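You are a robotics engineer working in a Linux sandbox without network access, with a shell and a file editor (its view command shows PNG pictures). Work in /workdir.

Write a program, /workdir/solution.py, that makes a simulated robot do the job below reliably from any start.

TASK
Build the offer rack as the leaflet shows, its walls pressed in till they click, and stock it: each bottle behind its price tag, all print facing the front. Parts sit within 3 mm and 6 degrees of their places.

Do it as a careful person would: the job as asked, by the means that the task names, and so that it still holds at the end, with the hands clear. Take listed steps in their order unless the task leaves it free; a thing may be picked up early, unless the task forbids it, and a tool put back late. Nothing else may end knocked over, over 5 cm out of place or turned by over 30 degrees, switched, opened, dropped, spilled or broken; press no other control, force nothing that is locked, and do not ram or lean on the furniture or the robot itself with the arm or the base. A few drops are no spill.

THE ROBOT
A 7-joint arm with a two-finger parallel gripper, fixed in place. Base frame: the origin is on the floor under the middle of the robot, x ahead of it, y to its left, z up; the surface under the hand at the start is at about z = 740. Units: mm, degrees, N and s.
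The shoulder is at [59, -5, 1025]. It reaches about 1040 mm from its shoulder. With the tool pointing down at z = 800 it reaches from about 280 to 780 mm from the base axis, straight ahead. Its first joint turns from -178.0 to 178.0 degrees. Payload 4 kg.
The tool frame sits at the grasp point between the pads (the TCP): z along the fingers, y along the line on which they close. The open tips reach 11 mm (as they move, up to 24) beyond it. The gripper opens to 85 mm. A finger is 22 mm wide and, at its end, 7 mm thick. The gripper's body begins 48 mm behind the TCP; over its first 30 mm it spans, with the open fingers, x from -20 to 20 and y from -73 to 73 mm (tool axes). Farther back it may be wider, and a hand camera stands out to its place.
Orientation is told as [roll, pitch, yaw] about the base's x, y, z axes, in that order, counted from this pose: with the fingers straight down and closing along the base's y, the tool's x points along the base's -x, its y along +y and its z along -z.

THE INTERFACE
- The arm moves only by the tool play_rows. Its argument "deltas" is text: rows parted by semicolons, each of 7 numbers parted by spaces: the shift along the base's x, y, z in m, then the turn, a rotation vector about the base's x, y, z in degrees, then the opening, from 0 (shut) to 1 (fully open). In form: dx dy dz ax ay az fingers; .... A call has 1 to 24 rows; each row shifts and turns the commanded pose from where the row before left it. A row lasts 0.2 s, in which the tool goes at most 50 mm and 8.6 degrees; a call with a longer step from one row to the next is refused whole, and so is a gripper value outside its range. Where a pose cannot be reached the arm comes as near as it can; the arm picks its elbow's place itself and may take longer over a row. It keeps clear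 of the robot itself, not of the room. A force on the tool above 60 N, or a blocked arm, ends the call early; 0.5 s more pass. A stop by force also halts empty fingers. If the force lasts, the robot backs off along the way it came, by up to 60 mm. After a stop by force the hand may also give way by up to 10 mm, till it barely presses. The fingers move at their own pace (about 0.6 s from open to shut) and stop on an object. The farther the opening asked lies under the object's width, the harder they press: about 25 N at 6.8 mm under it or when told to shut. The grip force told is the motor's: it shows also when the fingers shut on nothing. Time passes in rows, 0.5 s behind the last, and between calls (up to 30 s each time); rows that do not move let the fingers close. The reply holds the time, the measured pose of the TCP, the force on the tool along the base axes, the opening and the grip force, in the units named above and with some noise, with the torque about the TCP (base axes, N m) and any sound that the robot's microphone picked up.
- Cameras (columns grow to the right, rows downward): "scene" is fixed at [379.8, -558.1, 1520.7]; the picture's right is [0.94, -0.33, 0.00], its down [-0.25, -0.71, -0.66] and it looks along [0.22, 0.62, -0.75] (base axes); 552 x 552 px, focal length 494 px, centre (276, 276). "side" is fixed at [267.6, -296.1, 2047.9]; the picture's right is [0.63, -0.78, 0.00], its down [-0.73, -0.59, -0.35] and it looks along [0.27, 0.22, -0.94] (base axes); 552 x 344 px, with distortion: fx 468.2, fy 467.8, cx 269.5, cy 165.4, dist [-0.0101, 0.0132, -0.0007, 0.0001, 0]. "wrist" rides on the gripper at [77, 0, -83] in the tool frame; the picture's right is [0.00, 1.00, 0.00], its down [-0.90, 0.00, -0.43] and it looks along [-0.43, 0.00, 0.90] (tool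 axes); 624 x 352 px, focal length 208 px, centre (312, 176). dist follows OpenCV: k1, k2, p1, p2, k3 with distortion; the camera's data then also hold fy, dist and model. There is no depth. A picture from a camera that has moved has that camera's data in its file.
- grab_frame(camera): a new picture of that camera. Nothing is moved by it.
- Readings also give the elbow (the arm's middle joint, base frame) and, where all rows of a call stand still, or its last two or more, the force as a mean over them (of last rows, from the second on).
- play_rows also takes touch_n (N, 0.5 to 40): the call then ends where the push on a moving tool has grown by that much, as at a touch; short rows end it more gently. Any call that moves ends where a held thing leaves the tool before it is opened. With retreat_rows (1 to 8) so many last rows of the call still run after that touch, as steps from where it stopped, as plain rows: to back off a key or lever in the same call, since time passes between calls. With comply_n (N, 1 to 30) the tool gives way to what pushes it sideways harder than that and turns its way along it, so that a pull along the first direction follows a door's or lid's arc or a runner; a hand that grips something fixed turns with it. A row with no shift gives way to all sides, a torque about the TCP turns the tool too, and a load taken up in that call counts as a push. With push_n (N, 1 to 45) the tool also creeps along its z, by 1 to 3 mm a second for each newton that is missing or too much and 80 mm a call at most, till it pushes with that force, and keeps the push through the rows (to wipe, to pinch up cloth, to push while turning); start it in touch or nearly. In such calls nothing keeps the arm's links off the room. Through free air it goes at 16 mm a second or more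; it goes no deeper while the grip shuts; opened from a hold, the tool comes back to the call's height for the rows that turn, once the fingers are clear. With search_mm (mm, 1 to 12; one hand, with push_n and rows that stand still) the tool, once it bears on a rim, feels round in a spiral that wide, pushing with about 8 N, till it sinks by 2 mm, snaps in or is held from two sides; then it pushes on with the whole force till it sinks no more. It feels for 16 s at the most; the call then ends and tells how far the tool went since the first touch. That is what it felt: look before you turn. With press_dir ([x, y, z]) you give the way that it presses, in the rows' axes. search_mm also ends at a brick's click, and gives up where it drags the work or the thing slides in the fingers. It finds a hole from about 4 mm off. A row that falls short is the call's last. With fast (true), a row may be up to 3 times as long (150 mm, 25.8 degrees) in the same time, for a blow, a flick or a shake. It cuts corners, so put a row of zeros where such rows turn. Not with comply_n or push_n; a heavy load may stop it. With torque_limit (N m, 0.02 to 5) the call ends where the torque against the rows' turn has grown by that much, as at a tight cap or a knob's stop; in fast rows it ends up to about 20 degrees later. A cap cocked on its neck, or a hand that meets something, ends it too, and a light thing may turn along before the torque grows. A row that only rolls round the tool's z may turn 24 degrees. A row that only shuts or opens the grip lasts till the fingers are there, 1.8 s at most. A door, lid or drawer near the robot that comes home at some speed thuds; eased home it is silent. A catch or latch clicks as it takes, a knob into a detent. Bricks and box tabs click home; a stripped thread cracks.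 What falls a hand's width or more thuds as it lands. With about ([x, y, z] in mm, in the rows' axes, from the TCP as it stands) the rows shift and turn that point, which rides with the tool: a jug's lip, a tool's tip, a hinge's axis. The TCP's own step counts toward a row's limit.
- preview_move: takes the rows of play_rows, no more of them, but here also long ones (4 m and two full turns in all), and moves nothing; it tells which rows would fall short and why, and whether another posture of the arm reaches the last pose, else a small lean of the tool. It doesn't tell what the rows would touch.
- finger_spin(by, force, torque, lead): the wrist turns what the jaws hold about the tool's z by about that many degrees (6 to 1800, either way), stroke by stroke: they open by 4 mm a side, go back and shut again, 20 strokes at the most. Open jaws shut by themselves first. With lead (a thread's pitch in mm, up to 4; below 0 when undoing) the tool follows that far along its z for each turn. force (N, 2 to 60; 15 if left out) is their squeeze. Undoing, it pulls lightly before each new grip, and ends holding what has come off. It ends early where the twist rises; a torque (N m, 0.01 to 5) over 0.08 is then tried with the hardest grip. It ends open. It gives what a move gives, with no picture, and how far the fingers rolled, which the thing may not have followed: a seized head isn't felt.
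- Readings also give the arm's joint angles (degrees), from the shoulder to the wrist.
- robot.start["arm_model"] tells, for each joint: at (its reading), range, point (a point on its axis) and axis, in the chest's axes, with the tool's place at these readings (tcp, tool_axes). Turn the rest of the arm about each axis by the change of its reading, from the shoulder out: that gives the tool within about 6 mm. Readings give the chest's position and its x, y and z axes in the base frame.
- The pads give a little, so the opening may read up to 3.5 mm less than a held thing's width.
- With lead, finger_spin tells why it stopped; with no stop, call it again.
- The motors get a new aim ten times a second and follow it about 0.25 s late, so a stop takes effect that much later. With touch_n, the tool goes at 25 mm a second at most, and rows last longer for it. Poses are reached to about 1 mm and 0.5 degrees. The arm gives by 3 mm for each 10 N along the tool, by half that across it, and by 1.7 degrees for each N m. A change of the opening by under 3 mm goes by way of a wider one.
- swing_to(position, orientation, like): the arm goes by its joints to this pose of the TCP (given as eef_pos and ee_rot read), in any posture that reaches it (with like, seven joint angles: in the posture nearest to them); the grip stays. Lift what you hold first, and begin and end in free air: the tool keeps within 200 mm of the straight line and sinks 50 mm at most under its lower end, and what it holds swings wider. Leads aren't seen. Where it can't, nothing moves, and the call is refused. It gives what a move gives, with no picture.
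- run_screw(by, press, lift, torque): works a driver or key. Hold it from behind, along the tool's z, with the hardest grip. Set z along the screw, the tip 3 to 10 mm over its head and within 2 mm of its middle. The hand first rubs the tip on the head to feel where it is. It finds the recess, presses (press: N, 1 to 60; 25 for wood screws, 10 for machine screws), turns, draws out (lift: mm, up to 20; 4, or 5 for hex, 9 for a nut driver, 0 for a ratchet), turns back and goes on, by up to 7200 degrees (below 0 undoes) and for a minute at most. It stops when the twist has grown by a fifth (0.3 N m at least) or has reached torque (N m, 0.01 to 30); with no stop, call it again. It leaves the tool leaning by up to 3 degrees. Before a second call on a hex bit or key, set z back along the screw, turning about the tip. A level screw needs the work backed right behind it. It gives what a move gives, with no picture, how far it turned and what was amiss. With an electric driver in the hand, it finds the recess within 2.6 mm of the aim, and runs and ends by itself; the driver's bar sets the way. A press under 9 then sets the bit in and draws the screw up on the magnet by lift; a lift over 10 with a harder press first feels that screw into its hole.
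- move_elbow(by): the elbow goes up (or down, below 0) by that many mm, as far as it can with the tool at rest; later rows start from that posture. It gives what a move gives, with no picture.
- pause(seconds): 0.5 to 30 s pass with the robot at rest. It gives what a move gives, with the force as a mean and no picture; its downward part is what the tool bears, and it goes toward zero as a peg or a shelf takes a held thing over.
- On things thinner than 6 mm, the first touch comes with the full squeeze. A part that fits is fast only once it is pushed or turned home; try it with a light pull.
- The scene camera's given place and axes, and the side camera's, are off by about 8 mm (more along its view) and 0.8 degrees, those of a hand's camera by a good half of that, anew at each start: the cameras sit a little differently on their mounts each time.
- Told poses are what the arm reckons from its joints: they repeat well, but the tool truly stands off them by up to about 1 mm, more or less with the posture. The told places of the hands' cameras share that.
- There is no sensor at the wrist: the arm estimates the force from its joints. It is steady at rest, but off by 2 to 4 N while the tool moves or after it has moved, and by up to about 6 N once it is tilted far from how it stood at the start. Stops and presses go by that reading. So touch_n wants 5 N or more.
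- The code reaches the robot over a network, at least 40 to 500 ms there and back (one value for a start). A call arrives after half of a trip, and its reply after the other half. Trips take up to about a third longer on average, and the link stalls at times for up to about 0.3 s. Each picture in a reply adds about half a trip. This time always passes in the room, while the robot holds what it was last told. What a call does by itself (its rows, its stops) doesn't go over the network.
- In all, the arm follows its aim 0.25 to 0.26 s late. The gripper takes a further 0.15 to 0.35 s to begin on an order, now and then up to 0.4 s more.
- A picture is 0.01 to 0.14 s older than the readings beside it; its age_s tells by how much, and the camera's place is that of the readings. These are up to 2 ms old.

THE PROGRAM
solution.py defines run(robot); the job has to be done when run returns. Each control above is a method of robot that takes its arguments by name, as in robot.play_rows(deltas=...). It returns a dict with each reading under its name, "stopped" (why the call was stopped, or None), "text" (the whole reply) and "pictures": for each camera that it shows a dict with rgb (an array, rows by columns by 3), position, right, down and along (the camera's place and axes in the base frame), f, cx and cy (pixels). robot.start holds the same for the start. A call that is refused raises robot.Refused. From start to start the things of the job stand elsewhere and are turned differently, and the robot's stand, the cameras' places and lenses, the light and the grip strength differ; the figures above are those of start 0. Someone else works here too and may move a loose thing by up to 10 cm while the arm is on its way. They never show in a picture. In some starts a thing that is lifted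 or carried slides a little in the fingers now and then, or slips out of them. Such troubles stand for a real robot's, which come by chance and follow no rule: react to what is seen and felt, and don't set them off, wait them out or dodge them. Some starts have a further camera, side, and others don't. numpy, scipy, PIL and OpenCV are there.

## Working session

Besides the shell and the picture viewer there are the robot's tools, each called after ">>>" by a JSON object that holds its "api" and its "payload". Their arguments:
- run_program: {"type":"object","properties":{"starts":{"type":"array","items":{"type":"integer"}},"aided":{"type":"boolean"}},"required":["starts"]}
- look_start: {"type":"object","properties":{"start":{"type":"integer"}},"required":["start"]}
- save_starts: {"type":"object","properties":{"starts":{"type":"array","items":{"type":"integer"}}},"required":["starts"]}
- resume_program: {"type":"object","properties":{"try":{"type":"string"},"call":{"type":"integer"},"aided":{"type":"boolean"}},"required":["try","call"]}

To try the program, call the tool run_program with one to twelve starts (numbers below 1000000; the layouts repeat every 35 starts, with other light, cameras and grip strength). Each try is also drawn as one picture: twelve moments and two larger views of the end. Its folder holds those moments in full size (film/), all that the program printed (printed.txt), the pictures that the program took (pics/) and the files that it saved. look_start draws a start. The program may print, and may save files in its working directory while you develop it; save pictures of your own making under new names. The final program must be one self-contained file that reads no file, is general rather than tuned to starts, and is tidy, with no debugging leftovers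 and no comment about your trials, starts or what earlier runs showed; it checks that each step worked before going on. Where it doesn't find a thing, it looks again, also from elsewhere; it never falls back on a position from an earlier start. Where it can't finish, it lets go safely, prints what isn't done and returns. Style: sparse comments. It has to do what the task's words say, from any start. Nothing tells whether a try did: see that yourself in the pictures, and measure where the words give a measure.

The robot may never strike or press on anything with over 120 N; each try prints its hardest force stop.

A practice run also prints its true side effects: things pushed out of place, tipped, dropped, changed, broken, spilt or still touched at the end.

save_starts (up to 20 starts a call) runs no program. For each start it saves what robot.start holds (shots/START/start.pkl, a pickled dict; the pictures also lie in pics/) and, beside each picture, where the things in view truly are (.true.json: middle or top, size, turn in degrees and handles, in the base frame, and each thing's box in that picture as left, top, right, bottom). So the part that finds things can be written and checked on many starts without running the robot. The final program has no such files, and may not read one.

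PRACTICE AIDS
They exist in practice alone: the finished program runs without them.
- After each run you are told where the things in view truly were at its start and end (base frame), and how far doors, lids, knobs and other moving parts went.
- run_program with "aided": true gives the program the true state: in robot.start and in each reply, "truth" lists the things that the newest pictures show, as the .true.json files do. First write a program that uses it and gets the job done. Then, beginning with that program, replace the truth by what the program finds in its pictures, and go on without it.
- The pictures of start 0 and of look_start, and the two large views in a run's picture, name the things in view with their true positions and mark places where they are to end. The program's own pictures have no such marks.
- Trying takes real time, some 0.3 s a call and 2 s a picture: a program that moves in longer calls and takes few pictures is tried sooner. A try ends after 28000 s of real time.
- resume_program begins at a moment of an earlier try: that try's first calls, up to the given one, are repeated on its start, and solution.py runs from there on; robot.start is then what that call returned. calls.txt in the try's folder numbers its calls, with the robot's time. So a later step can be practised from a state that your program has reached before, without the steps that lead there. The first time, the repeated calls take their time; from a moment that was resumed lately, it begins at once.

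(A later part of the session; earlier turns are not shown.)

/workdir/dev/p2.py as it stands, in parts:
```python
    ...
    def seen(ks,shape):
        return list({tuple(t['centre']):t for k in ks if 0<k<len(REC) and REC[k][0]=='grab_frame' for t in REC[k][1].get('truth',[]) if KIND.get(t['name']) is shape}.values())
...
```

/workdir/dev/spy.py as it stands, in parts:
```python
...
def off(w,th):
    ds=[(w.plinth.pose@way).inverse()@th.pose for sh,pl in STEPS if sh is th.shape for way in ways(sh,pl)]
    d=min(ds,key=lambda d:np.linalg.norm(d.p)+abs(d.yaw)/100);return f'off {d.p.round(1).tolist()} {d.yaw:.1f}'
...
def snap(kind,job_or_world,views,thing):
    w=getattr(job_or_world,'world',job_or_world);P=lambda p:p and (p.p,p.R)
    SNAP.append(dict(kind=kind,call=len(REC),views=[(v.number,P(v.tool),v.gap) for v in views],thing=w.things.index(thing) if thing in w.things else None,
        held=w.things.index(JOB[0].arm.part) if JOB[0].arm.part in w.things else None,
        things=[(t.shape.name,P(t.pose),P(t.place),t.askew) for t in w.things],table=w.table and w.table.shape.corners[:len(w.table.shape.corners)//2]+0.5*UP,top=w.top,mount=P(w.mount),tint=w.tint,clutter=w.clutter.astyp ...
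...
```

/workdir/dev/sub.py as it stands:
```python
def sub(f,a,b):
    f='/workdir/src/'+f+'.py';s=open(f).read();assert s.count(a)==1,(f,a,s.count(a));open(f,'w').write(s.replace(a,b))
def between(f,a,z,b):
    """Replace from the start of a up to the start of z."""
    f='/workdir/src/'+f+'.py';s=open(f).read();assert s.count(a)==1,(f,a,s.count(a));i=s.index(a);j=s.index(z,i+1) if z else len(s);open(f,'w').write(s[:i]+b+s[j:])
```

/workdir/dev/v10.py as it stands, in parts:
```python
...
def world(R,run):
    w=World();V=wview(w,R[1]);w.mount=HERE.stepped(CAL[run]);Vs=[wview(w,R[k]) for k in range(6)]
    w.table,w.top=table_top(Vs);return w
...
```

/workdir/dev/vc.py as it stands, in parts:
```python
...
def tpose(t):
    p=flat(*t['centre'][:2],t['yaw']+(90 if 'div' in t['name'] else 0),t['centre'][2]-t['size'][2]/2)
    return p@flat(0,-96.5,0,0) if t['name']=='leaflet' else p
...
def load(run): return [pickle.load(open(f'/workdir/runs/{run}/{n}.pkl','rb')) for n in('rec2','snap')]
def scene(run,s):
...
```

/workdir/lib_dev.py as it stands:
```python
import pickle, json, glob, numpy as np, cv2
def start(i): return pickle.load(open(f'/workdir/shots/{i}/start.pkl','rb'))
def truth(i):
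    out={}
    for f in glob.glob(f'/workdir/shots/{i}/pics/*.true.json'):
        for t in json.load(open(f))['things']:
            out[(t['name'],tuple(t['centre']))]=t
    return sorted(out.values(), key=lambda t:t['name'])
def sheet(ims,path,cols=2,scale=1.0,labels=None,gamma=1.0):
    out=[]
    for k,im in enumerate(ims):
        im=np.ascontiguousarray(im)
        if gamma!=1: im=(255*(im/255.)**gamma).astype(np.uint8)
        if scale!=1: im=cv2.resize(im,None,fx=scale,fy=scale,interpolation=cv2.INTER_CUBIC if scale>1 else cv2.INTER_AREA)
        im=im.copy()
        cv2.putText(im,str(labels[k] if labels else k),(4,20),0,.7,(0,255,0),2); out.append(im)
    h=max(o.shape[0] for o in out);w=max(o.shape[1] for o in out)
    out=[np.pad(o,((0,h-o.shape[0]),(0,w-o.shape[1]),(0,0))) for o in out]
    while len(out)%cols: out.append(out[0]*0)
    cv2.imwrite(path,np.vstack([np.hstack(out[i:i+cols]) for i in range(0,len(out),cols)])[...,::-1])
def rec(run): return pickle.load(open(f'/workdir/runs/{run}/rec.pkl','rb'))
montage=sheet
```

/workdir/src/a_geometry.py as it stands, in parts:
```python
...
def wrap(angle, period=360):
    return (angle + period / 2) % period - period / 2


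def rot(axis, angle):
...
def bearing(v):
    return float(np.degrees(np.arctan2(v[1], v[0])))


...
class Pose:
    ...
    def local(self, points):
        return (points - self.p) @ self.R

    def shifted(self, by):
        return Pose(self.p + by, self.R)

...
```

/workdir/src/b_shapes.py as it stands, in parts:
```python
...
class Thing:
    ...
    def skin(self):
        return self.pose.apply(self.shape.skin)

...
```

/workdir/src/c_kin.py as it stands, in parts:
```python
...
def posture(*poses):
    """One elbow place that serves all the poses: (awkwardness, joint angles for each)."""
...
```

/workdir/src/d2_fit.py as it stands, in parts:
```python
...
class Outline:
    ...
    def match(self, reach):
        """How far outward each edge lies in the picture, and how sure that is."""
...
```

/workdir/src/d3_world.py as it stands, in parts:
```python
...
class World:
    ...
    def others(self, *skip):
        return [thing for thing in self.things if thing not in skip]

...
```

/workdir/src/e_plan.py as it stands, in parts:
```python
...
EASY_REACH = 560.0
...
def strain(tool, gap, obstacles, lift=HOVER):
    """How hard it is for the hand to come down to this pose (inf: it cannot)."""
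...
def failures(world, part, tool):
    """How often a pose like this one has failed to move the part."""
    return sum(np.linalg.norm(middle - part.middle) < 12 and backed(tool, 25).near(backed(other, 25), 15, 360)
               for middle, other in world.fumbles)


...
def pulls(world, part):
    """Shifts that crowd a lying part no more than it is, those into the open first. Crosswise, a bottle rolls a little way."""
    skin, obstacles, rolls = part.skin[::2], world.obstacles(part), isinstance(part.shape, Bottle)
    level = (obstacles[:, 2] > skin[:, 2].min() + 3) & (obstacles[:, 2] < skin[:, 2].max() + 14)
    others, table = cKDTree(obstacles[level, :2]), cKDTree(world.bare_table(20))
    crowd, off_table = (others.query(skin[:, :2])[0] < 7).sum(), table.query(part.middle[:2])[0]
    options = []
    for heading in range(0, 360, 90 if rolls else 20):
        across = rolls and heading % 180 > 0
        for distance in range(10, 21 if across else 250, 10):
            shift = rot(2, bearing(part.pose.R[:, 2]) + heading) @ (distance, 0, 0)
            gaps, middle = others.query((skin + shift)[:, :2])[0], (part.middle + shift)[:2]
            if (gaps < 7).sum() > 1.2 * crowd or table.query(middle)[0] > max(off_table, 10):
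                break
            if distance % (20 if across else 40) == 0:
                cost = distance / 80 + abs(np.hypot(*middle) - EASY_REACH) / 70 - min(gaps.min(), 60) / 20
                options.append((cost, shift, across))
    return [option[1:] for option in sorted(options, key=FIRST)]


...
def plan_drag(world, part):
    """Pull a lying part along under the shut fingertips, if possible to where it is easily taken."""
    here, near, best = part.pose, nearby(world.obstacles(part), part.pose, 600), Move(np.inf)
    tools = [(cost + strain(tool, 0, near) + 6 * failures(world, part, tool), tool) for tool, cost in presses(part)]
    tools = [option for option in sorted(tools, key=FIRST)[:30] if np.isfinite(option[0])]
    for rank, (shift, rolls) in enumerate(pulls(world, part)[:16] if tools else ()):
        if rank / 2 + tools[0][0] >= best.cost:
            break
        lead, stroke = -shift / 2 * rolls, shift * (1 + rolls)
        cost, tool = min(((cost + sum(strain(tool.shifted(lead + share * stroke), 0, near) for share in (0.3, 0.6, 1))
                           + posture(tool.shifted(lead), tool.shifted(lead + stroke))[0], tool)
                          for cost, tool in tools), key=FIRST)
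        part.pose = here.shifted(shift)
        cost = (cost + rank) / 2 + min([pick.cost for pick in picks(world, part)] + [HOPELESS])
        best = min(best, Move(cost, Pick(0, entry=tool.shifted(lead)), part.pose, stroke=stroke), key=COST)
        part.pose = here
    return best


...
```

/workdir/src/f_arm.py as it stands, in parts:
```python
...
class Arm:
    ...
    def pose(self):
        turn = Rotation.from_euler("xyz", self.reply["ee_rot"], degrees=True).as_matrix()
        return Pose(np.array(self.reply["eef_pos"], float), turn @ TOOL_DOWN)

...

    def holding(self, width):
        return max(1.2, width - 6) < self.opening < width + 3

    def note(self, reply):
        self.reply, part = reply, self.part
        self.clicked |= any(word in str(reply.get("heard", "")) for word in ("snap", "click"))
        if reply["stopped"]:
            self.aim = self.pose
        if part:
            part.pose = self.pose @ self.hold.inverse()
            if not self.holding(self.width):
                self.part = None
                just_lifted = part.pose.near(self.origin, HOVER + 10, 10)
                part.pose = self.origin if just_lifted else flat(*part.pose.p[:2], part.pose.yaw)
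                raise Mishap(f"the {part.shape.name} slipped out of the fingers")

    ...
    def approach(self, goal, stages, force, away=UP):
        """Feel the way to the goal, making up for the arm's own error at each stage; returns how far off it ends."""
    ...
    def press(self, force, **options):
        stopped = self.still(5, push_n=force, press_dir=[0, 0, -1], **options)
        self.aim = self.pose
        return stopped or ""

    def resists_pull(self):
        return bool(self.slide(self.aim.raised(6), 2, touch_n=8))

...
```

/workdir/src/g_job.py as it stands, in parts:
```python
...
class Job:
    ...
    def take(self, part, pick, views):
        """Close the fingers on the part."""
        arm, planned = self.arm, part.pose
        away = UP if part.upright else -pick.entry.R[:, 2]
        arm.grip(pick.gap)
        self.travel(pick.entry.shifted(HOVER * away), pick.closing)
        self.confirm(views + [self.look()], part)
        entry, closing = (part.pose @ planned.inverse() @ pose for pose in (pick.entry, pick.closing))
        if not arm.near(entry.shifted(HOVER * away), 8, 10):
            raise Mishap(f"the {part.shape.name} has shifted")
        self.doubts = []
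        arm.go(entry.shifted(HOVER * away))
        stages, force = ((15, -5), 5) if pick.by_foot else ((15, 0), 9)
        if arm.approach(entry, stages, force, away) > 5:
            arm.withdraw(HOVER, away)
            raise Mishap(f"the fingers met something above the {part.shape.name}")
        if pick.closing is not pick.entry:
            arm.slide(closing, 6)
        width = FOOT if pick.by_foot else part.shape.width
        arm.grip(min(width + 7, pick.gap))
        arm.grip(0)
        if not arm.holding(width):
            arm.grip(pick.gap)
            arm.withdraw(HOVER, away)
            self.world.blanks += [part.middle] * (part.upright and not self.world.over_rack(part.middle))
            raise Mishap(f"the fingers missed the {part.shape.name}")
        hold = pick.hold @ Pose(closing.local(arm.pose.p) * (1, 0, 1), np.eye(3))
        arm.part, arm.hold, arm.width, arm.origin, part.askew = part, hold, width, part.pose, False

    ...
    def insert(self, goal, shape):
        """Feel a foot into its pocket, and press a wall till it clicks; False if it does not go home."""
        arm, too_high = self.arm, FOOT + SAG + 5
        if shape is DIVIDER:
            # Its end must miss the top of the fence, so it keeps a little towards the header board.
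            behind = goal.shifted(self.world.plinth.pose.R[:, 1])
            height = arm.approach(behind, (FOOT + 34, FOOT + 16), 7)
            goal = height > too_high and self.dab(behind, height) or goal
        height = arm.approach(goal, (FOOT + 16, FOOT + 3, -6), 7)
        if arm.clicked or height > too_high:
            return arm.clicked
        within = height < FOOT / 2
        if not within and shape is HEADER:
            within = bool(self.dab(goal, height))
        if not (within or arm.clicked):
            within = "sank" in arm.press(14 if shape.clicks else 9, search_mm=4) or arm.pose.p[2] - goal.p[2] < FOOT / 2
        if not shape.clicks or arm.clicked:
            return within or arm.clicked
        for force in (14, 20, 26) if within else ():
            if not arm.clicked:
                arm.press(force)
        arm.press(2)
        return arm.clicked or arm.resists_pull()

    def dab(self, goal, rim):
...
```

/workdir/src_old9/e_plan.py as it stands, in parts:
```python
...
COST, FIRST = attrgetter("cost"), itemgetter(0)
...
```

```bash
cd /workdir; grep ACCEPT runs/029_start315/log.txt | tail -22; tail -1 runs/029_start315/printed.txt; grep -h "^offs" runs/02[2-9]*/printed.txt | cut -c1-70
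```

```text
# ACCEPT 8 0 False off [32.6, -2.7, 10.0] 1.4 true ([205.1, 83.0, -22.5], 15, 0)
# ACCEPT 5 1 True off [-0.2, 0.5, 0.0] -0.1 true ([0.1, 0.0, 0.0], 0, 0)
# ACCEPT 6 1 True off [0.4, 0.2, 0.0] 0.4 true ([-0.1, 0.3, 0.0], 0, 0)
# ACCEPT 7 0 False off [-1.3, -18.5, 0.0] -20.6 true ([-1.7, -18.7, 0.5], 15, 0)
# ACCEPT 7 1 False off [-2.7, -0.3, -0.0] 21.3 true ([-2.9, -0.6, 0.5], 37, 0)
# ACCEPT 7 2 False off [-2.0, -0.1, -0.0] 13.8 true ([-1.9, -0.4, 0.5], 16, 0)
# ACCEPT 7 3 True off [-0.5, 1.0, -0.0] 0.9 true ([-1.1, 0.7, 0.5], 2, 0)
# ACCEPT 8 1 True off [-0.7, -0.6, -0.0] -0.3 true ([-1.4, -1.2, 0.5], 1, 0)
# ACCEPT 9 1 True off [0.8, 0.1, -0.0] -1.3 true ([0.1, -0.8, 0.5], 0, 0)
# ACCEPT 10 1 True off [0.1, -0.2, -0.0] -0.1 true ([0.4, -0.6, 0.5], 0, 0)
# ACCEPT 5 6 True off [0.4, 0.2, -0.0] 0.5 true ([0.1, 0.0, 0.0], 0, 0)
# ACCEPT 6 6 True off [0.1, 0.2, -0.0] 0.6 true ([-0.1, 0.3, 0.0], 0, 0)
# ACCEPT 7 8 True off [-1.9, 1.1, -0.0] 0.9 true ([-3.1, 0.4, 0.5], 2, 0)
# ACCEPT 8 6 True off [-1.1, -0.2, -0.0] -0.3 true ([-1.4, -1.2, 0.5], 1, 0)
# ACCEPT 9 6 True off [0.8, -0.3, -0.0] -1.3 true ([0.1, -0.8, 0.5], 0, 0)
# ACCEPT 10 6 True off [0.0, 0.1, -0.0] -0.1 true ([0.4, -0.6, 0.5], 0, 0)
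offs 0.1/0 0.3/0 3.1/2 1.9/1 1.0/0 0.9/0 walls 6.0 real 3350 cpu 420 pics 238
offs 0.5/0 0.6/0 0.6/3 0.6/1 1.2/1 1.1/-1 walls 1.0 real 1040 cpu 116 
offs 0.8/0 0.7/0 0.5/1 2.0/0 1.8/0 1.5/0 walls 1.2 real 1130 cpu 119 p
offs 0.8/0 0.5/0 0.8/0 1.1/-1 0.8/0 1.0/2 walls 1.1 real 833 cpu 94 pi
offs 1.4/0 0.5/0 1.8/2 0.8/0 1.1/2 0.9/1 walls 1.2 real 1097 cpu 106 p
offs 0.9/1 0.9/0 1.8/0 0.8/0 1.1/1 2.4/2 walls 1.0 real 826 cpu 77 pic
offs 0.6/-1 0.7/0 0.6/0 1.2/1 0.6/1 1.2/-2 walls 0.8 real 1082 cpu 120
offs 0.7/0 0.6/0 1.9/1 1.8/2 0.8/1 2.4/1 walls 0.7 real 828 cpu 91 pic
offs 0.7/0 0.8/0 0.8/0 0.5/-1 1.1/0 1.0/0 walls 1.0 real 1292 cpu 146 
offs 0.4/0 0.8/1 1.7/1 2.2/2 0.7/2 0.9/-1 walls 1.3 real 986 cpu 124 p
offs 0.2/0 0.3/0 0.7/0 1.0/0 1.3/1 0.6/1 walls 1.2 real 1029 cpu 120 p
offs 203.8/-91 153.2/-75 207.6/-140 203.4/-140 191.0/-77 151.4/-77 wal
offs 1.1/0 0.4/0 0.6/1 0.7/1 1.1/1 1.2/1 walls 0.8 real 1537 cpu 161 p
offs 1.2/-1 22.3/0 149.9/154 163.1/136 232.7/120 246.6/120 walls 1.2 r
offs 250.8/41 255.8/10 199.5/-17 215.4/-17 120.0/38 163.7/38 walls 58.
offs 266.5/-121 253.2/95 162.5/-85 126.5/-85 217.9/127 165.8/127 walls
offs 0.2/0 0.3/0 63.6/179 65.0/179 164.3/41 178.6/41 walls 1.0 real 14
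offs 0.1/0 0.3/0 3.0/0 1.2/2 1.6/1 0.9/2 walls 1.0 real 2340 cpu 262 p
offs 0.6/0 0.5/0 0.8/2 1.7/-2 1.2/1 1.6/2 walls 0.7 real 1490 cpu 178 
offs 0.4/0 0.2/0 1.1/0 1.8/0 0.7/3 1.0/0 walls 0.9 real 1996 cpu 250 p
offs 351.4/173 220.4/59 221.7/-56 193.3/-56 138.1/33 175.7/33 walls 59
offs 0.5/1 0.5/0 1.7/2 0.9/1 2.2/1 0.9/0 walls 1.1 real 1760 cpu 164 p
offs 0.1/0 0.3/0 3.1/2 1.9/1 1.0/0 0.9/0 walls 6.0 real 3350 cpu 420 p
offs 264.3/-98 193.1/-75 180.5/-49 129.5/-49 276.8/-77 225.7/-77 walls
offs 1.4/0 0.9/0 0.9/1 1.1/0 1.6/2 1.5/0 walls 1.0 real 2071 cpu 255 p
offs 1.1/0 1.1/0 1.6/0 1.1/0 0.7/-1 0.7/1 walls 0.6 real 2003 cpu 257 
offs 0.5/1 0.6/0 1.0/1 0.9/1 0.7/1 1.1/1 walls 0.9 real 1334 cpu 141 p
offs 0.3/0 1.0/0 1.4/-4 0.7/1 1.1/0 1.6/-1 walls 1.2 real 2368 cpu 246
offs 0.7/0 0.7/0 0.9/1 1.4/1 0.9/-1 1.6/1 walls 0.9 real 1724 cpu 168 
offs 0.4/0 0.8/0 0.9/1 1.3/1 0.7/1 54.1/1 walls 0.9 real 2538 cpu 281 
offs 14.8/2 382.4/-167 322.1/-96 269.4/-96 415.3/-127 364.2/-127 walls
offs 0.2/0 0.7/0 1.6/1 54.9/1 206.2/-133 189.8/-133 walls 1.0 real 169
```

```bash
cd /workdir; cat src/c_kin.py; cat dev/resume.py; cat dev/fake.py | head -80
```

```text
# ---------------------------------------------------------------- arm and hand model

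SHOULDER = np.array([60.0, 0.0, 1024.7])
UPPER_ARM, FOREARM, HAND = 420.8, 314.4, 309.5
CAMERA = Pose(np.array([77.0, 0, -83]), rot(1, -25.5) @ rot(2, 90))
JOINT_LIMITS = np.array([175, 126, 175, 145, 175, 117, 175.0])
JOINT_COMFORT = np.array([20, 20, 20, 8, 20, 14, 20.0])
SWIVELS = np.array([0, 12, -12, 25, -25, 38, -38, 52, -52, 66, -66.0])


def forward(q):
    """Tool pose and elbow place at the joint angles q."""
    upper = rot(2, q[0]) @ rot(1, q[1])
    fore = upper @ rot(2, -q[2]) @ rot(1, q[3])
    tool = fore @ rot(2, -q[4]) @ rot(1, q[5]) @ rot(2, 180 - q[6])
    elbow = SHOULDER + UPPER_ARM * upper[:, 2]
    return Pose(elbow + FOREARM * fore[:, 2] + HAND * tool[:, 2], tool), elbow


@lru_cache(maxsize=256)
def postures(pose):
    """Joint angles for each elbow swivel and wrist side, and how awkward they are (inf: out of range)."""
    reach = pose.p - HAND * pose.R[:, 2] - SHOULDER
    span = np.linalg.norm(reach)
    if not 200 < span < UPPER_ARM + FOREARM - 4:
        return np.zeros((2 * len(SWIVELS), 7)), np.full(2 * len(SWIVELS), np.inf)
    line = reach / span
    side = unit(np.cross(UP, line))
    along = (span ** 2 + UPPER_ARM ** 2 - FOREARM ** 2) / (2 * span)
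    a = np.radians(SWIVELS)[:, None]
    elbow = along * line + np.sqrt(UPPER_ARM ** 2 - along ** 2) * (np.cos(a) * np.cross(line, side) + np.sin(a) * side)

    def aim(v):
        return np.degrees([np.arctan2(v[:, 1], v[:, 0]), np.arccos(np.clip(unit(v)[:, 2], -1, 1))])

    q1, q2 = aim(elbow)
    frame = rot(2, q1) @ rot(1, q2)
    q3, q4 = aim(np.einsum("nij,ni->nj", frame, reach - elbow))
    frame = frame @ rot(2, q3) @ rot(1, q4)
    q5, q6 = aim(pose.R[:, 2] @ frame)
    frame = frame @ rot(2, q5) @ rot(1, q6)
    q7, _ = aim(pose.R[:, 0] @ frame)
    q = np.r_[np.c_[q1, q2, -q3, q4, -q5, q6, wrap(180 - q7)], np.c_[q1, q2, -q3, q4, wrap(180 - q5), -q6, wrap(-q7)]]
    room, bend = JOINT_LIMITS - abs(q), abs(q[:, 5])
    cost = (np.tile(SWIVELS, 2) / 45) ** 2 + 4 * (np.maximum(0, 1 - room / JOINT_COMFORT) ** 2).sum(1)
    cost += 4 * np.maximum(0, 1 - bend / 30) ** 2 + 4 * np.maximum(0, 1 - q[:, 3] / 35) ** 2
    cost += (q[:, 4] / 120) ** 4 + 1.5 * (q[:, 5] < 0)
    return q, np.where((room.min(1) > 3) & (bend > 8), cost, np.inf)


def posture(*poses):
    """One elbow place that serves all the poses: (awkwardness, joint angles for each)."""
    qs, costs = map(np.array, zip(*map(postures, poses)))
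    cost = costs.max(0)
    cost[abs(np.diff(qs, axis=0)).max((0, 2), initial=0) > 60] = np.inf
    best = cost.argmin()
    return cost[best], qs[:, best]


def tip_reach(gap):
    return 24 - 57.15 * (1 - np.sqrt(1 - ((gap / 2 - 5) / 57.15) ** 2))


def hand_boxes(gap):
    """Boxes (low corner, high corner) in the tool frame; y stands for both sides."""
    tip, g = tip_reach(gap), gap / 2
    return np.array([
        [(-11, g, tip - 10), (11, g + 7.5, tip)],
        [(-11, g, tip - 38), (11, g + 13, tip - 10)],
        [(-15, g, tip - 52), (15, g + 30, tip - 38)],
        [(-20, 6, -58), (20, min(g + 43, 74), tip - 50)],
        [(-20, 0, -95), (20, 74, -58)],
        [(-20, 0, -105), (20, 43, -48)],
        [(-38, 0, -270), (38, 38, -103)],
        [(-59, 0, -123), (-30, 20, -84)],
        [(35, 0, -128), (102, 17, -83)],
        [(30, 0, -170), (82, 47, -143)],
        [(-48, 0, -355), (48, 48, -262)],
    ])


def hand_points(gap):
    half = np.vstack([np.array(list(product(*(np.linspace(a, b, int((b - a) / 16) + 2) for a, b in zip(*corners)))))
                      for corners in hand_boxes(gap)])
    return np.vstack([half, half * (1, -1, 1)])


def box_distance(boxes, points):
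    outside = np.maximum(np.maximum(boxes[:, :1] - points, points - boxes[:, 1:]), 0)
    return np.sqrt((outside ** 2).sum(2).min(initial=1e6))


def hand_clearance(tool, gap, points, first=0):
    """Least distance from the hand to the points; far ones count as 60 mm."""
    p = tool.local(points)
    p[:, 1] = abs(p[:, 1])
    near = (p[:, 1] < 135) & (abs(p[:, 0] - 20) < 145) & (p[:, 2] < 85)
    return min(60.0, box_distance(hand_boxes(gap)[first:], p[near]))


def hand_bottom(tool, gap, first=0):
    boxes, up = hand_boxes(gap)[first:], tool.R[2]
    lowest = np.minimum(boxes[:, 0] * up, boxes[:, 1] * up)
    lowest[:, 1] = -boxes[:, 1, 1] * abs(up[1])
    return tool.p[2] + lowest.sum(1).min()


_init=Job.__init__
def _preset(s,robot):
    _init(s,robot);w=s.world
    w.plinth=Thing(PLINTH,flat(*RESUME[0]))
    w.things=[w.plinth]+[Thing(STEPS[k][0],w.plinth.pose@STEPS[k][1],STEPS[k][1]) for k in RESUME[1]]
    global STEPS_ALL
    s.open_steps=lambda:[(sh,pl) for sh,pl in STEPS[:RESUME[2]] if not w.part_at(pl)]
    s.check=lambda place:None
Job.__init__=_preset
"""Kinematic stand-in: runs Job over the saved layouts without the simulator."""
import sys,time,pickle,traceback; sys.path.insert(0,'/workdir')
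import lib_dev
for n in('a_geometry','b_shapes','c_kin','d1_view','d2_fit','d3_world','e_plan','f_arm','g_job'):
    f=f'/workdir/src/{n}.py';exec(compile(open(f).read(),f,'exec'))
KIND={'rack plinth':PLINTH,'red header board':HEADER,'blue front fence':FENCE,'grey divider':DIVIDER,'brown price tag':IRON_TAG,'purple price tag':LUTEIN_TAG,'small iron bottle':IRON,'small lutein bottle':LUTEIN,'leaflet':LEAFLET}
def tpose(t):
    p=flat(*t['centre'][:2],t['yaw']+(90 if 'div' in t['name'] else 0),TABLE)
    return p@flat(0,-96.5,0,0) if t['name']=='leaflet' else p
Real=World
CLUT=next(s for s in pickle.load(open('/workdir/runs/013_start101/snap.pkl','rb')) if s['kind']=='confirm')['clutter'].astype(float);CLUT=CLUT[(CLUT[:,1]<-100)&(CLUT[:,0]>300)]
class World(Real):
    def load(s,T):
        s.things=[Thing(KIND[t['name']],tpose(t)) for t in T if t['name'] in KIND and not(t['name']=='leaflet' and t['centre'][1]<-300)]
        s.plinth=next(t for t in s.things if t.shape is PLINTH);s.x0=min(t.pose.p[0] for t in s.things)-40;s.y0=s.plinth.pose.p[1]
        ys=[t.pose.p[1] for t in s.things if t.shape is not LEAFLET];s.y0=(max(ys)+min(ys))/2+370;s.x0-=10
        s.table=Thing(Table(np.array([(s.x0+a,b,TABLE) for a in(0,730) for b in(-650,s.y0)])),HERE)
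        s.clutter=CLUT+(s.x0-254,s.y0-592,0);s.top=s.table.shape.distance(GROUND-10*UP)<-1
        free=cKDTree(s.clutter[:,:2]).query(GROUND[...,:2])[0]>5
        s.room=CELL*cv2.distanceTransform(np.uint8(s.top&free),cv2.DIST_L2,5)
    def view(s,*a): return None
    def find_all(s,views):
        if not s.things: s.load(s.T)
        return []
    def calibrate(s,views): pass
    def vanished(s,*a): return []
    def track(s,*a): return True
    track_rack=turn_by_label=track
class Robot:
    class Refused(Exception): pass
    def __init__(s,st):
        s.start=st;s.q=np.array(st['joint angles'],float);s.pose=Arm(s).pose;s.gap=85;s.t=0;s.pics=0;s.bad=0
    def rep(s):
        return {'eef_pos':s.pose.p,'ee_rot':Rotation.from_matrix(s.pose.R@TOOL_DOWN).as_euler('xyz',degrees=True),'joint angles':s.q,'finger_gap':max(s.gap,s.job.arm.width or 0),'stopped':None,'force':[0,0,0],'heard':'snap'}
    risk=0;high=0
    def expose(s,pose,dt):
        a=s.job.arm
        if a.part:
            skin=(pose@a.hold.inverse()).apply(a.part.shape.skin);h=max(0,skin[:,2].min()-TABLE);s.risk+=dt*5*(h/42+25*np.exp(min(-s.job.world.table.shape.inland(skin.mean(0))/(55+.1*h if isinstance(a.part.shape,Bottle) else 18+.2*h),.7)))
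    def play_rows(s,deltas,**k):
        for r in deltas.split(';'):
            v=np.array(r.split(),float);s.pose=s.pose.stepped(np.r_[v[:3]*1000,v[3:6]]);s.gap=v[6]*85;s.t+=.2
            if not k: s.expose(s.pose,.2)
            if not np.isfinite(postures(s.pose)[1].min()): s.bad+=1
            else: s.q=nearest_posture(s.pose,s.q)
        s.t+=.8
        return s.rep()
    def swing_to(s,position,orientation,like):
        if s.job.arm.part: s.job.notes.append(f'SWING {s.job.arm.part.shape.name[:6]} {position[2]:.0f}')
        for q in np.linspace(s.q,like,10): s.expose(forward(q)[0],(1+abs(np.array(like)-s.q).max()/20)/10)
        s.pose=Pose(np.array(position),Rotation.from_euler('xyz',orientation,degrees=True).as_matrix()@TOOL_DOWN);s.t+=1+abs(np.array(like)-s.q).max()/20;s.q=np.array(like)
        return s.rep()
    def grab_frame(s,camera): s.pics+=1;return {'pictures':{'wrist':None}}
def make(i):
    r=Robot(lib_dev.start(i));job=r.job=Job(r);job.world.T=lib_dev.truth(i);arm=job.arm;job.notes=[]
    oa=arm.approach
    arm.approach=lambda goal,stages,force,away=UP: oa(goal,[max(d,0) for d in stages],force,away)
    arm.holding=lambda w: True
    ot,os_,ov=job.take,job.stand,job.views_from
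    def take(part,pick,views):
        if pick.cost>4: job.notes.append(f'{part.shape.name[:6]} pick {pick.cost:.0f}')
        if len(views)<2: job.notes.append(f'{part.shape.name[:6]} views {len(views)}')
        ot(part,pick,views)
    def stand(*a): job.notes.append('stand '+arm.part.shape.name[:6]);os_(*a)
    otr=job.travel
    def travel(*a):
        try: otr(*a)
        except Mishap as e: job.notes.append(f'[{e} {traceback.extract_stack()[-2].name}]');raise
    job.take,job.stand,job.travel=take,stand,travel
    return job,r
if __name__=='__main__':
    for i in map(int,sys.argv[1:]) if sys.argv[1:] else range(35):
        job,r=make(i);t0=time.time()
        try: job.run()
        except Exception as e: traceback.print_exc()
        print(i,'seated',len(job.world.seated),'t',round(r.t),'pics',r.pics,'bad',r.bad,'risk',round(r.risk),'cpu',round(time.time()-t0),job.notes,flush=True)
```

```bash
cd /workdir; cat > dev/mv.py <<'E'
import glob,re,ast,numpy as np
n=0;errs=[]
for f in sorted(glob.glob('runs/02[0-9]_*/log.txt')+glob.glob('runs/03*/log.txt')):
    last={}
    for l in open(f):
        m=re.match(r'# ACCEPT (\d+) (\d+) (\w+) off (\[.*?\]) (\S+) true \((\[.*?\]), (\S+), ',l)
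        if m and int(m[1])>=7:
            k=int(m[1]);off=np.array(eval(m[4]));tr=np.array(eval(m[6]))
            if np.linalg.norm(off)<6: errs.append((k,int(m[2])>5,*(off-tr)[:2]))
            if k in last:
                n+=1
                if np.linalg.norm((tr-last[k])[:2])>0.9: print(f[5:17],k,m[2],m[3],last[k][:2],'->',tr[:2],'measured',off[:2])
            if m[3]=='True': last[k]=tr
            else: last.pop(k,None)
print(n)
e=np.array(errs)
for k in range(7,11):
    for fin in (0,1):
        s=e[(e[:,0]==k)&(e[:,1]==fin)][:,2:]; print(k,fin,len(s),s.mean(0).round(2),s.std(0).round(2))
E
python3 dev/mv.py
```

```text
022_start215 8 7 True [-0.4 -0.7] -> [-0.2  0.2] measured [-1.  -0.2]
026_start259 7 6 True [-0.9 -0.3] -> [-2.9 -0.6] measured [-2.1 -0.9]
029_start315 7 8 True [-1.1  0.7] -> [-3.1  0.4] measured [-1.9  1.1]
152
7 0 55 [-0.05  0.  ] [0.5  0.48]
7 1 38 [-0.06 -0.  ] [0.59 0.45]
8 0 52 [-0.19 -0.01] [0.44 0.48]
8 1 38 [-0.06  0.07] [0.45 0.55]
9 0 57 [0.18 0.24] [0.5  0.57]
9 1 38 [0.03 0.02] [0.54 0.43]
10 0 47 [-0.03  0.02] [0.48 0.49]
10 1 38 [-0.12  0.12] [0.45 0.55]
```

```bash
cd /workdir; cat > dev/mv2.py <<'E'
exec(open('dev/vc.py').read())
for run in ('026_start259','029_start315'):
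    REC=load(run)[0];prev=None
    print(run)
    for k,(n,r) in enumerate(REC):
        if n=='grab_frame':
            T=r['truth'];pl=next((tpose(t) for t in T if t['name']=='rack plinth'),None)
            if pl:
                o=[(pl.local(np.array(t['centre']))[:2]-(-29.5,34.5)).round(1).tolist() for t in T if t['name']=='small iron bottle' and np.linalg.norm(pl.local(np.array(t['centre']))[:2]-(-29.5,34.5))<8]
                if o and o!=prev: print(k,o,pl.p,pl.yaw);prev=o
E
python3 dev/mv2.py
```

```text
026_start259
726 [[-0.9, -0.3]] [577. 204. 740.] -10.0
810 [[-2.9, -0.6]] [577. 204. 740.] -10.0
029_start315
910 [[-2.9, -0.6]] [500.  32. 740.] -100.0
935 [[-1.9, -0.4]] [500.  32. 740.] -100.0
954 [[-1.1, 0.7]] [500.  32. 740.] -100.0
1109 [[-3.1, 0.4]] [500.  32. 740.] -100.0
```

```bash
cd /workdir; f(){ awk -v a=$2 -v b=$3 '{ if ($1 ~ /^[0-9]+$/) n=$1; if (n>=a && n<=b) print }' runs/$1/log.txt | sed -e 's/q\[[^]]*\]//; s/the commanded pose.*//; s/follow<//' | cut -c1-170; }; f 026_start259 790 812; echo; f 029_start315 1085 1112
```

```text
790 t2001.9 swing<travel<travel<views_from<examine  [397.4, -159.7, 880.0] [-0.1, 0.0, -55.5] F[-0.1, 0.0, -0.6] g85.0/0.0   
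791 PIC
792 t2004.0 go<rise<travel  [397.0, -159.2, 994.4] [0.0, -0.2, -55.5] F[-1.1, -1.1, 0.4] g85.0/0.0   
793 t2008.0 swing<travel<travel<views_from<examine  [594.6, -117.0, 993.8] [-0.3, 0.1, -100.0] F[-2.3, 0.4, -1.5] g85.0/0.1   
794 t2009.6 go<travel<travel  [595.0, -117.0, 880.1] [-0.1, 0.1, -100.5] F[-0.6, -0.8, 2.4] g85.0/0.1   
795 PIC
# confirm 2 lutein bottle at [481, -71, 782] e[-0.6, -0.6, 0.5] yaw -1.3 tilt 0/0
# examined 2 lutein bottle at [481, -71, 782] e[-0.6, -0.6, 0.5] yaw 1.0 tilt 0/0
796 t2013.5 grip<take<perform  [594.8, -117.0, 880.0] [-0.1, 0.1, -100.5] F[-1.1, -1.4, 1.6] g60.5/0.1   
797 t2017.6 swing<travel<travel<take  [477.2, -74.2, 871.7] [0.0, 30.0, -142.9] F[1.1, 0.6, 1.1] g60.5/0.1   
798 PIC
# confirm 3 lutein bottle at [482, -71, 782] e[-0.5, -0.6, 0.5] yaw 1.0 tilt 0/0
799 t2019.2 go<take  [477.3, -74.1, 871.6] [0.0, 30.0, -142.8] F[1.1, 0.1, 0.6] g60.5/0.0   
800 t2021.4 approach<take {'touch_n': 9} [476.4, -73.9, 844.3] [-0.1, 29.9, -142.9] F[0.7, -0.5, 1.3] g60.5/0.1   
801 t2023.0 approach<take {'touch_n': 9} [477.6, -74.6, 829.0] [0.0, 30.0, -142.8] F[-1.2, -1.5, 0.7] g60.5/0.1   
802 t2024.2 grip<take<perform  [477.5, -74.5, 828.9] [0.0, 30.0, -142.9] F[-1.0, -1.3, 1.0] g47.2/0.1   
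803 t2026.1 grip<take<perform  [477.6, -74.4, 829.2] [0.1, 30.0, -142.8] F[-0.4, -0.5, 4.5] g37.8/35.0   
# took lutein bottle lean 30 cost 0.4 gap 60 foot False tipped False
804 t2027.7 withdraw<perform<advance  [477.0, -74.5, 871.0] [0.0, 30.0, -142.8] F[-0.7, -0.6, 0.6] g37.8/34.0   
805 t2034.5 travel<travel<carry_to  [642.6, 11.9, 918.7] [-7.9, 32.2, -136.8] F[0.6, 0.5, 1.8] g37.8/34.3   
# DROP lutein bottle row 18 of 24 over [17, 18, 19, 20, 21, 22] seated 9
806 t2040.2 travel<travel<carry_to  [606.1, 205.4, 945.0] [0.2, 30.1, -99.7] F[-0.5, -1.6, 2.2] g0.0/26.3   
# MISHAP in advance the lutein bottle slipped out of the fingers
807 t2041.4 withdraw<recover  [605.6, 205.0, 970.3] [0.2, 30.0, -99.7] F[-0.6, -0.4, 2.0] g0.0/27.3   
808 t2045.4 swing<travel<travel<views_from<survey  [430.3, 131.7, 1059.8] [0.0, 0.0, -10.9] F[0.8, 0.0, -0.5] g0.0/26.9   
809 t2047.3 grip<views_from<survey<recover  [430.4, 131.7, 1059.6] [0.0, 0.0, -11.0] F[0.7, -0.1, 0.0] g85.0/0.1   
810 PIC
811 t2050.2 swing<travel<travel<views_from<survey  [300.6, 334.2, 1059.8] [0.1, -0.1, 19.9] F[0.9, -0.8, 0.3] g85.0/0.0   
812 PIC

1085 PIC
# confirm 3 lutein bottle at [548, -97, 782] e[0.5, 1.1, 0.5] yaw -0.3 tilt 0/0
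1086 t2788.4 go<take  [551.5, -101.5, 872.0] [-0.2, -30.1, 130.0] F[2.6, 2.8, -1.5] g60.1/0.1   
1087 t2790.5 approach<take {'touch_n': 9} [551.1, -101.6, 844.0] [-0.1, -30.1, 130.0] F[3.2, 2.9, 0.6] g60.1/0.1   
1088 t2792.1 approach<take {'touch_n': 9} [551.3, -101.5, 828.7] [-0.1, -30.1, 130.0] F[2.4, 2.8, -0.1] g60.1/0.2   
1089 t2793.4 grip<take<perform  [551.4, -101.5, 828.9] [-0.1, -30.1, 130.0] F[2.1, 3.0, 0.1] g46.8/0.0   
1090 t2795.5 grip<take<perform  [551.9, -101.9, 829.5] [-0.2, -30.1, 130.0] F[1.7, 2.5, 1.5] g38.0/20.8   
# took lutein bottle lean 30 cost 0.0 gap 60 foot False tipped False
1091 t2797.0 withdraw<perform<advance  [551.5, -101.7, 871.7] [-0.2, -30.0, 130.0] F[2.3, 3.3, -0.8] g38.0/20.8   
1092 t2804.7 travel<travel<carry_to  [612.4, -72.6, 895.7] [-18.3, -10.7, -156.9] F[2.2, 1.1, -2.4] g38.0/20.3   
1093 t2810.2 travel<travel<carry_to  [645.3, -54.6, 905.3] [-8.4, 3.0, -78.8] F[1.6, 0.7, -1.7] g38.0/20.9   
1094 t2815.7 travel<travel<carry_to  [654.8, -24.5, 920.1] [1.0, -12.5, -46.7] F[0.7, 1.6, -4.4] g38.0/20.9   
1095 t2821.3 travel<travel<carry_to  [634.4, 52.6, 1010.7] [0.8, -28.5, -14.1] F[-0.3, -0.5, -2.6] g38.0/20.3   
1096 t2824.2 travel<travel<carry_to  [501.0, 2.7, 945.2] [-0.3, -29.9, -9.7] F[-0.8, 2.2, -2.0] g38.0/20.9   
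1097 t2825.1 go<travel<travel  [501.3, 2.8, 944.9] [-0.2, -29.9, -9.7] F[-0.4, 2.0, -2.1] g38.0/20.2   
1098 PIC
# confirm 1 plinth at [500, 33, 751] e[-0.4, 1.2, 0.0] yaw 0.0 tilt 0/0
1099 t2826.5 go<carry_to  [521.9, -1.7, 944.7] [-0.2, -29.8, -9.8] F[0.2, 2.0, -2.1] g38.0/20.6   
1100 t2831.0 approach<put {'touch_n': 6} [521.9, -0.4, 872.7] [-0.3, -29.9, -9.7] F[1.4, 3.0, -2.9] g38.0/20.9   
1101 t2832.7 approach<put {'touch_n': 6} [522.0, -1.9, 857.5] [-0.5, -29.9, -9.6] F[-0.1, 0.6, -2.4] g38.0/20.4   
1102 t2834.3 approach<put {'touch_n': 6} [522.1, -1.9, 851.8] [-0.4, -29.9, -9.6] F[-0.3, 2.0, -1.5] g38.0/20.5   stopped in row 4: touch; 
1103 t2835.6 grip<let_go<put  [522.0, -1.5, 851.7] [-0.4, -29.9, -9.7] F[0.1, 2.0, -3.7] g46.8/0.2   
1104 t2837.3 withdraw<let_go<put  [522.4, -0.9, 893.6] [-0.4, -29.9, -9.6] F[0.5, 2.4, -3.6] g46.8/0.1   
1105 t2838.9 go<rise<travel  [521.9, -0.8, 969.4] [0.0, -29.7, -9.8] F[-1.5, 2.4, -4.4] g46.8/0.1   
1106 t2841.0 swing<travel<travel<views_from<examine  [446.0, 111.2, 914.2] [-13.3, -17.6, 37.4] F[0.6, 0.6, -0.3] g46.8/0.1   
1107 t2842.2 go<travel<travel  [446.1, 111.0, 876.6] [-13.3, -17.6, 37.3] F[-0.4, 1.0, -0.9] g46.8/0.0   
1108 t2843.7 grip<views_from<examine  [446.2, 110.5, 876.3] [-13.3, -17.7, 37.3] F[-0.3, 0.8, -1.2] g84.8/0.0   
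1109 PIC
1110 t2845.4 go<rise<travel  [446.1, 110.9, 952.1] [-13.4, -17.7, 37.4] F[0.6, 0.8, -1.2] g84.8/0.1   
1111 t2862.4 swing<travel<travel<views_from<examine  [415.0, -91.0, 977.5] [18.1, -12.6, -56.5] F[-1.0, 1.9, -1.5] g84.8/0.1   
1112 t2863.9 go<travel<travel  [414.6, -92.1, 864.0] [18.1, -12.5, -56.5] F[2.4, 1.2, -3.7] g84.8/0.3   
```

```bash
cd /workdir; cp -r src src_old12; python3 - <<'E'
exec(open('/workdir/dev/sub.py').read())
sub('g_job','''        for force in (14, 20, 26) if within else ():
            if not arm.clicked:
                arm.press(force)
        arm.press(2)
        return arm.clicked or arm.resists_pull()
''','''        for force in (14, 20, 26) if within else ():
            if not arm.clicked:
                arm.press(force)
        arm.press(2)
        return arm.clicked
''')
sub('f_arm','''            if not self.holding(self.width):
                self.part = None''','''            if self.empty(self.width):
                self.part = None''')
sub('f_arm','''    def holding(self, width):
        return max(1.2, width - 6) < self.opening < width + 3
''','''    def empty(self, width):
        return self.opening <= max(1.2, width - 6)

    def holding(self, width):
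        return not self.empty(width) and self.opening < width + 3
''')
sub('e_plan','''    crowd, off_table = (others.query(skin[:, :2])[0] < 7).sum(), table.query(part.middle[:2])[0]
    options = []
    for heading in range(0, 360, 90 if rolls else 20):
        across = rolls and heading % 180 > 0
        for distance in range(10, 21 if across else 250, 10):
            shift = rot(2, bearing(part.pose.R[:, 2]) + heading) @ (distance, 0, 0)
            gaps, middle = others.query((skin + shift)[:, :2])[0], (part.middle + shift)[:2]
            if (gaps < 7).sum() > 1.2 * crowd or table.query(middle)[0] > max(off_table, 10):
                break
            if distance % (20 if across else 40) == 0:
                cost = distance / 80 + abs(np.hypot(*middle) - EASY_REACH) / 70 - min(gaps.min(), 60) / 20
                options.append((cost, shift, across))
''','''    before, off_table = others.query(skin[:, :2])[0], table.query(part.middle[:2])[0]
    options = []
    for heading in range(0, 360, 90 if rolls else 20):
        across = rolls and heading % 180 > 0
        # Down a steep slope, the fingertips slide off.
        steep = min(max(0, -part.pose.R[2, 2] * np.cos(np.radians(heading)) - 0.1), 0.1)
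        for distance in range(10, 21 if across else 250, 10):
            shift = rot(2, bearing(part.pose.R[:, 2]) + heading) @ (distance, 0, 0)
            gaps, middle = others.query((skin + shift)[:, :2])[0], (part.middle + shift)[:2]
            crowded = (gaps < 7).sum() > 1.2 * (before < 7).sum() or ((gaps < 3.5) & (before > 12)).any()
            if crowded or table.query(middle)[0] > max(off_table, 10):
                break
            if distance % (20 if across else 40) == 0:
                cost = distance / 80 + abs(np.hypot(*middle) - EASY_REACH) / 70 - min(gaps.min(), 60) / 20
                options.append((cost + 40 * steep, shift, across))
''')
sub('e_plan','''        cost, tool = min(((cost + sum(strain(tool.shifted(lead + share * stroke), 0, near) for share in (0.3, 0.6, 1))
                           + posture(tool.shifted(lead), tool.shifted(lead + stroke))[0], tool)
                          for cost, tool in tools), key=FIRST)
        part.pose = here.shifted(shift)
''','''        way = np.linspace(lead, lead + stroke, int(np.linalg.norm(stroke) / 20) + 1)
        cost, tool = min(((cost + 3 * np.mean([strain(tool.shifted(point), 0, near) for point in way])
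                           + posture(tool.shifted(way[0]), tool.shifted(way[-1]))[0], tool)
                          for cost, tool in tools), key=FIRST)
        cost += 8 * failures(world, part, here.shifted(shift))
        part.pose = here.shifted(shift)
''')
sub('g_job','''        self.doubts = []
        arm.approach(touch, (10, -25), 5)
''','''        self.doubts = []
        self.world.fumbles.append((part.middle, move.goal))
        arm.approach(touch, (10, -25), 5)
''')
E
sed -i 's/arm.holding=lambda w: True/arm.holding=lambda w: True;arm.empty=lambda w: False/' dev/fake.py
cat > dev/dr.py <<'E'
exec(open('dev/vc.py').read())
import re
src=sys.argv[1]
if src!='src':
    f=f'/workdir/{src}/e_plan.py';exec(compile(open(f).read(),f,'exec'))
import glob
for f in sorted(sum((glob.glob(f'runs/{p}*/log.txt') for p in sys.argv[2:]),[])):
    run=f.split('/')[1];n=0;seen=[]
    if not os.path.exists(f'runs/{run}/snap.pkl'): continue
    for l in open(f):
        if l[0].isdigit(): n=int(l.split()[0])
        if l.startswith('# examined'): last=n
        if l.startswith('# dragged'):
            s=[s for s in load(run)[1] if s['call']<=last+1 and s['kind']=='confirm'][-1]
            s=dict(s,views=[]);w,views,th,held=scene(run,s)
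            if th.pose.R[2,2]<-.9 or any(np.linalg.norm(th.middle-m)<8 for m in seen): continue
            seen.append(th.middle)
            t=time.time();P=pulls(w,th);m=plan_drag(w,th)
            print(run,last,l.strip()[10:],'| tilt',round(np.degrees(np.arccos(th.pose.R[2,2]))),'z',th.middle[2].round(),'n',len(P),'->',m.stroke.round().tolist() if m.pick else None,round(m.cost,1), m.pick and round(wrap(bearing(m.stroke)-bearing(th.pose.R[:,2]))),f'{time.time()-t:.1f}s',flush=True)
E
OMP_NUM_THREADS=1 python3 dev/dr.py src 029 028 027 > /tmp/o1 2>&1 & OMP_NUM_THREADS=1 python3 dev/dr.py src 026 025 022 021 > /tmp/o2 2>&1; wait; cat /tmp/o1 /tmp/o2
```

```text
029_start315 324 divider [13.0, 38.0, 0.0] cost 0 lean 0 | tilt 95 z 745.0 n 54 -> [13.0, 38.0, 0.0] 0.0 0 1.4s
029_start315 444 iron price tag [38.0, -12.0, 0.0] cost 9 lean 22 | tilt 100 z 744.0 n 4 -> [38.0, -11.0, 0.0] 9.3 0 1.5s
029_start315 465 iron price tag [38.0, -12.0, 0.0] cost 11 lean 22 | tilt 100 z 744.0 n 14 -> [74.0, 31.0, 0.0] 3.6 40 1.6s
029_start321 256 divider [-107.0, -119.0, 0.0] cost 0 lean 22 | tilt 95 z 745.0 n 66 -> [-108.0, -118.0, 0.0] 0.4 140 0.5s
029_start330 211 divider [59.0, -54.0, 0.0] cost 9 lean 0 | tilt 95 z 745.0 n 2 -> [36.0, -71.0, 0.0] 10.3 120 1.4s
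029_start330 298 divider [32.0, -23.0, 0.0] cost 6 lean 22 | tilt 95 z 745.0 n 42 -> [33.0, -23.0, 0.0] 6.3 -40 2.2s
029_start330 534 iron bottle [81.0, -138.0, 0.0] cost 8 lean 22 | tilt 90 z 764.0 n 9 -> [83.0, -137.0, 0.0] 7.7 -180 3.6s
029_start330 571 iron bottle [23.0, -33.0, 0.0] cost 8 lean 22 | tilt 90 z 764.0 n 12 -> [23.0, -33.0, 0.0] 7.8 -180 4.5s
029_start333 530 lutein bottle [-159.0, -15.0, 0.0] cost 5 lean 0 | tilt 90 z 764.0 n 8 -> [-159.0, -15.0, 0.0] 5.0 -180 3.6s
029_start336 223 divider [-29.0, -27.0, 0.0] cost 0 lean 22 | tilt 95 z 745.0 n 74 -> [-29.0, -27.0, 0.0] 0.4 -180 0.6s
029_start339 224 divider [111.0, 46.0, 0.0] cost 41 lean 22 | tilt 150 z 795.0 n 6 -> [111.0, 46.0, 0.0] 40.9 40 2.8s
029_start339 258 divider [-183.0, -80.0, 0.0] cost 1 lean 0 | tilt 95 z 767.0 n 12 -> [36.0, 18.0, 0.0] 3.7 0 2.7s
029_start339 336 divider [119.0, 12.0, 0.0] cost 0 lean 22 | tilt 95 z 767.0 n 6 -> [109.0, 51.0, 0.0] 0.4 0 1.7s
029_start339 449 divider [80.0, 6.0, 0.0] cost 40 lean 0 | tilt 95 z 745.0 n 53 -> [72.0, 35.0, 0.0] 1.5 -180 1.5s
021_start189 211 divider [-75.0, -27.0, 0.0] cost 1 lean 22 | tilt 95 z 745.0 n 49 -> [-75.0, -27.0, 0.0] 0.6 -160 0.6s
021_start189 471 iron bottle [-102.0, -63.0, 0.0] cost 7 lean 0 | tilt 90 z 764.0 n 3 -> [-68.0, -42.0, 0.0] 11.5 -180 1.2s
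025_start301 43 divider [-102.0, 64.0, 0.0] cost 8 lean 22 | tilt 21 z 770.0 n 86 -> [-70.0, 39.0, 0.0] 6.1 -20 24.3s
026_start246 350 divider [-108.0, 51.0, 0.0] cost 0 lean 0 | tilt 95 z 745.0 n 28 -> [-109.0, 49.0, 0.0] 0.9 160 1.7s
026_start251 56 header board [-40.0, -5.0, 0.0] cost 42 lean 42 | tilt 90 z 805.0 n 37 -> [-40.0, -6.0, 0.0] 41.5 140 2.0s
026_start256 353 iron bottle [19.0, 35.0, 0.0] cost 40 lean 22 | tilt 90 z 786.0 n 0 -> None inf None 0.6s
026_start259 148 divider [-54.0, 59.0, 0.0] cost 0 lean 0 | tilt 95 z 745.0 n 32 -> [-54.0, 59.0, 0.0] 0.0 -40 1.6s
026_start259 420 lutein price tag [-80.0, -4.0, 0.0] cost 7 lean 0 | tilt 100 z 744.0 n 21 -> [-80.0, -3.0, 0.0] 6.9 -140 3.0s
026_start259 506 lutein price tag [-21.0, -34.0, 0.0] cost 0 lean 0 | tilt 100 z 766.0 n 14 -> [31.0, -25.0, 0.0] 1.1 60 1.2s
026_start259 523 lutein price tag [-20.0, -35.0, 0.0] cost 1 lean 22 | tilt 100 z 766.0 n 25 -> [-40.0, 1.0, 0.0] 0.5 -80 0.9s
026_start266 186 divider [32.0, -24.0, 0.0] cost 1 lean 0 | tilt 0 z 790.0 n 6 -> [38.0, -14.0, 0.0] 1.1 -20 6.3s
026_start266 202 divider [39.0, -70.0, 0.0] cost 4 lean 22 | tilt 18 z 800.0 n 5 -> [40.0, 2.0, 0.0] 1.4 -80 4.0s
026_start266 712 iron bottle [-9.0, -39.0, 0.0] cost 13 lean 0 | tilt 90 z 764.0 n 2 -> [-9.0, -39.0, 0.0] 13.0 0 1.2s
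```

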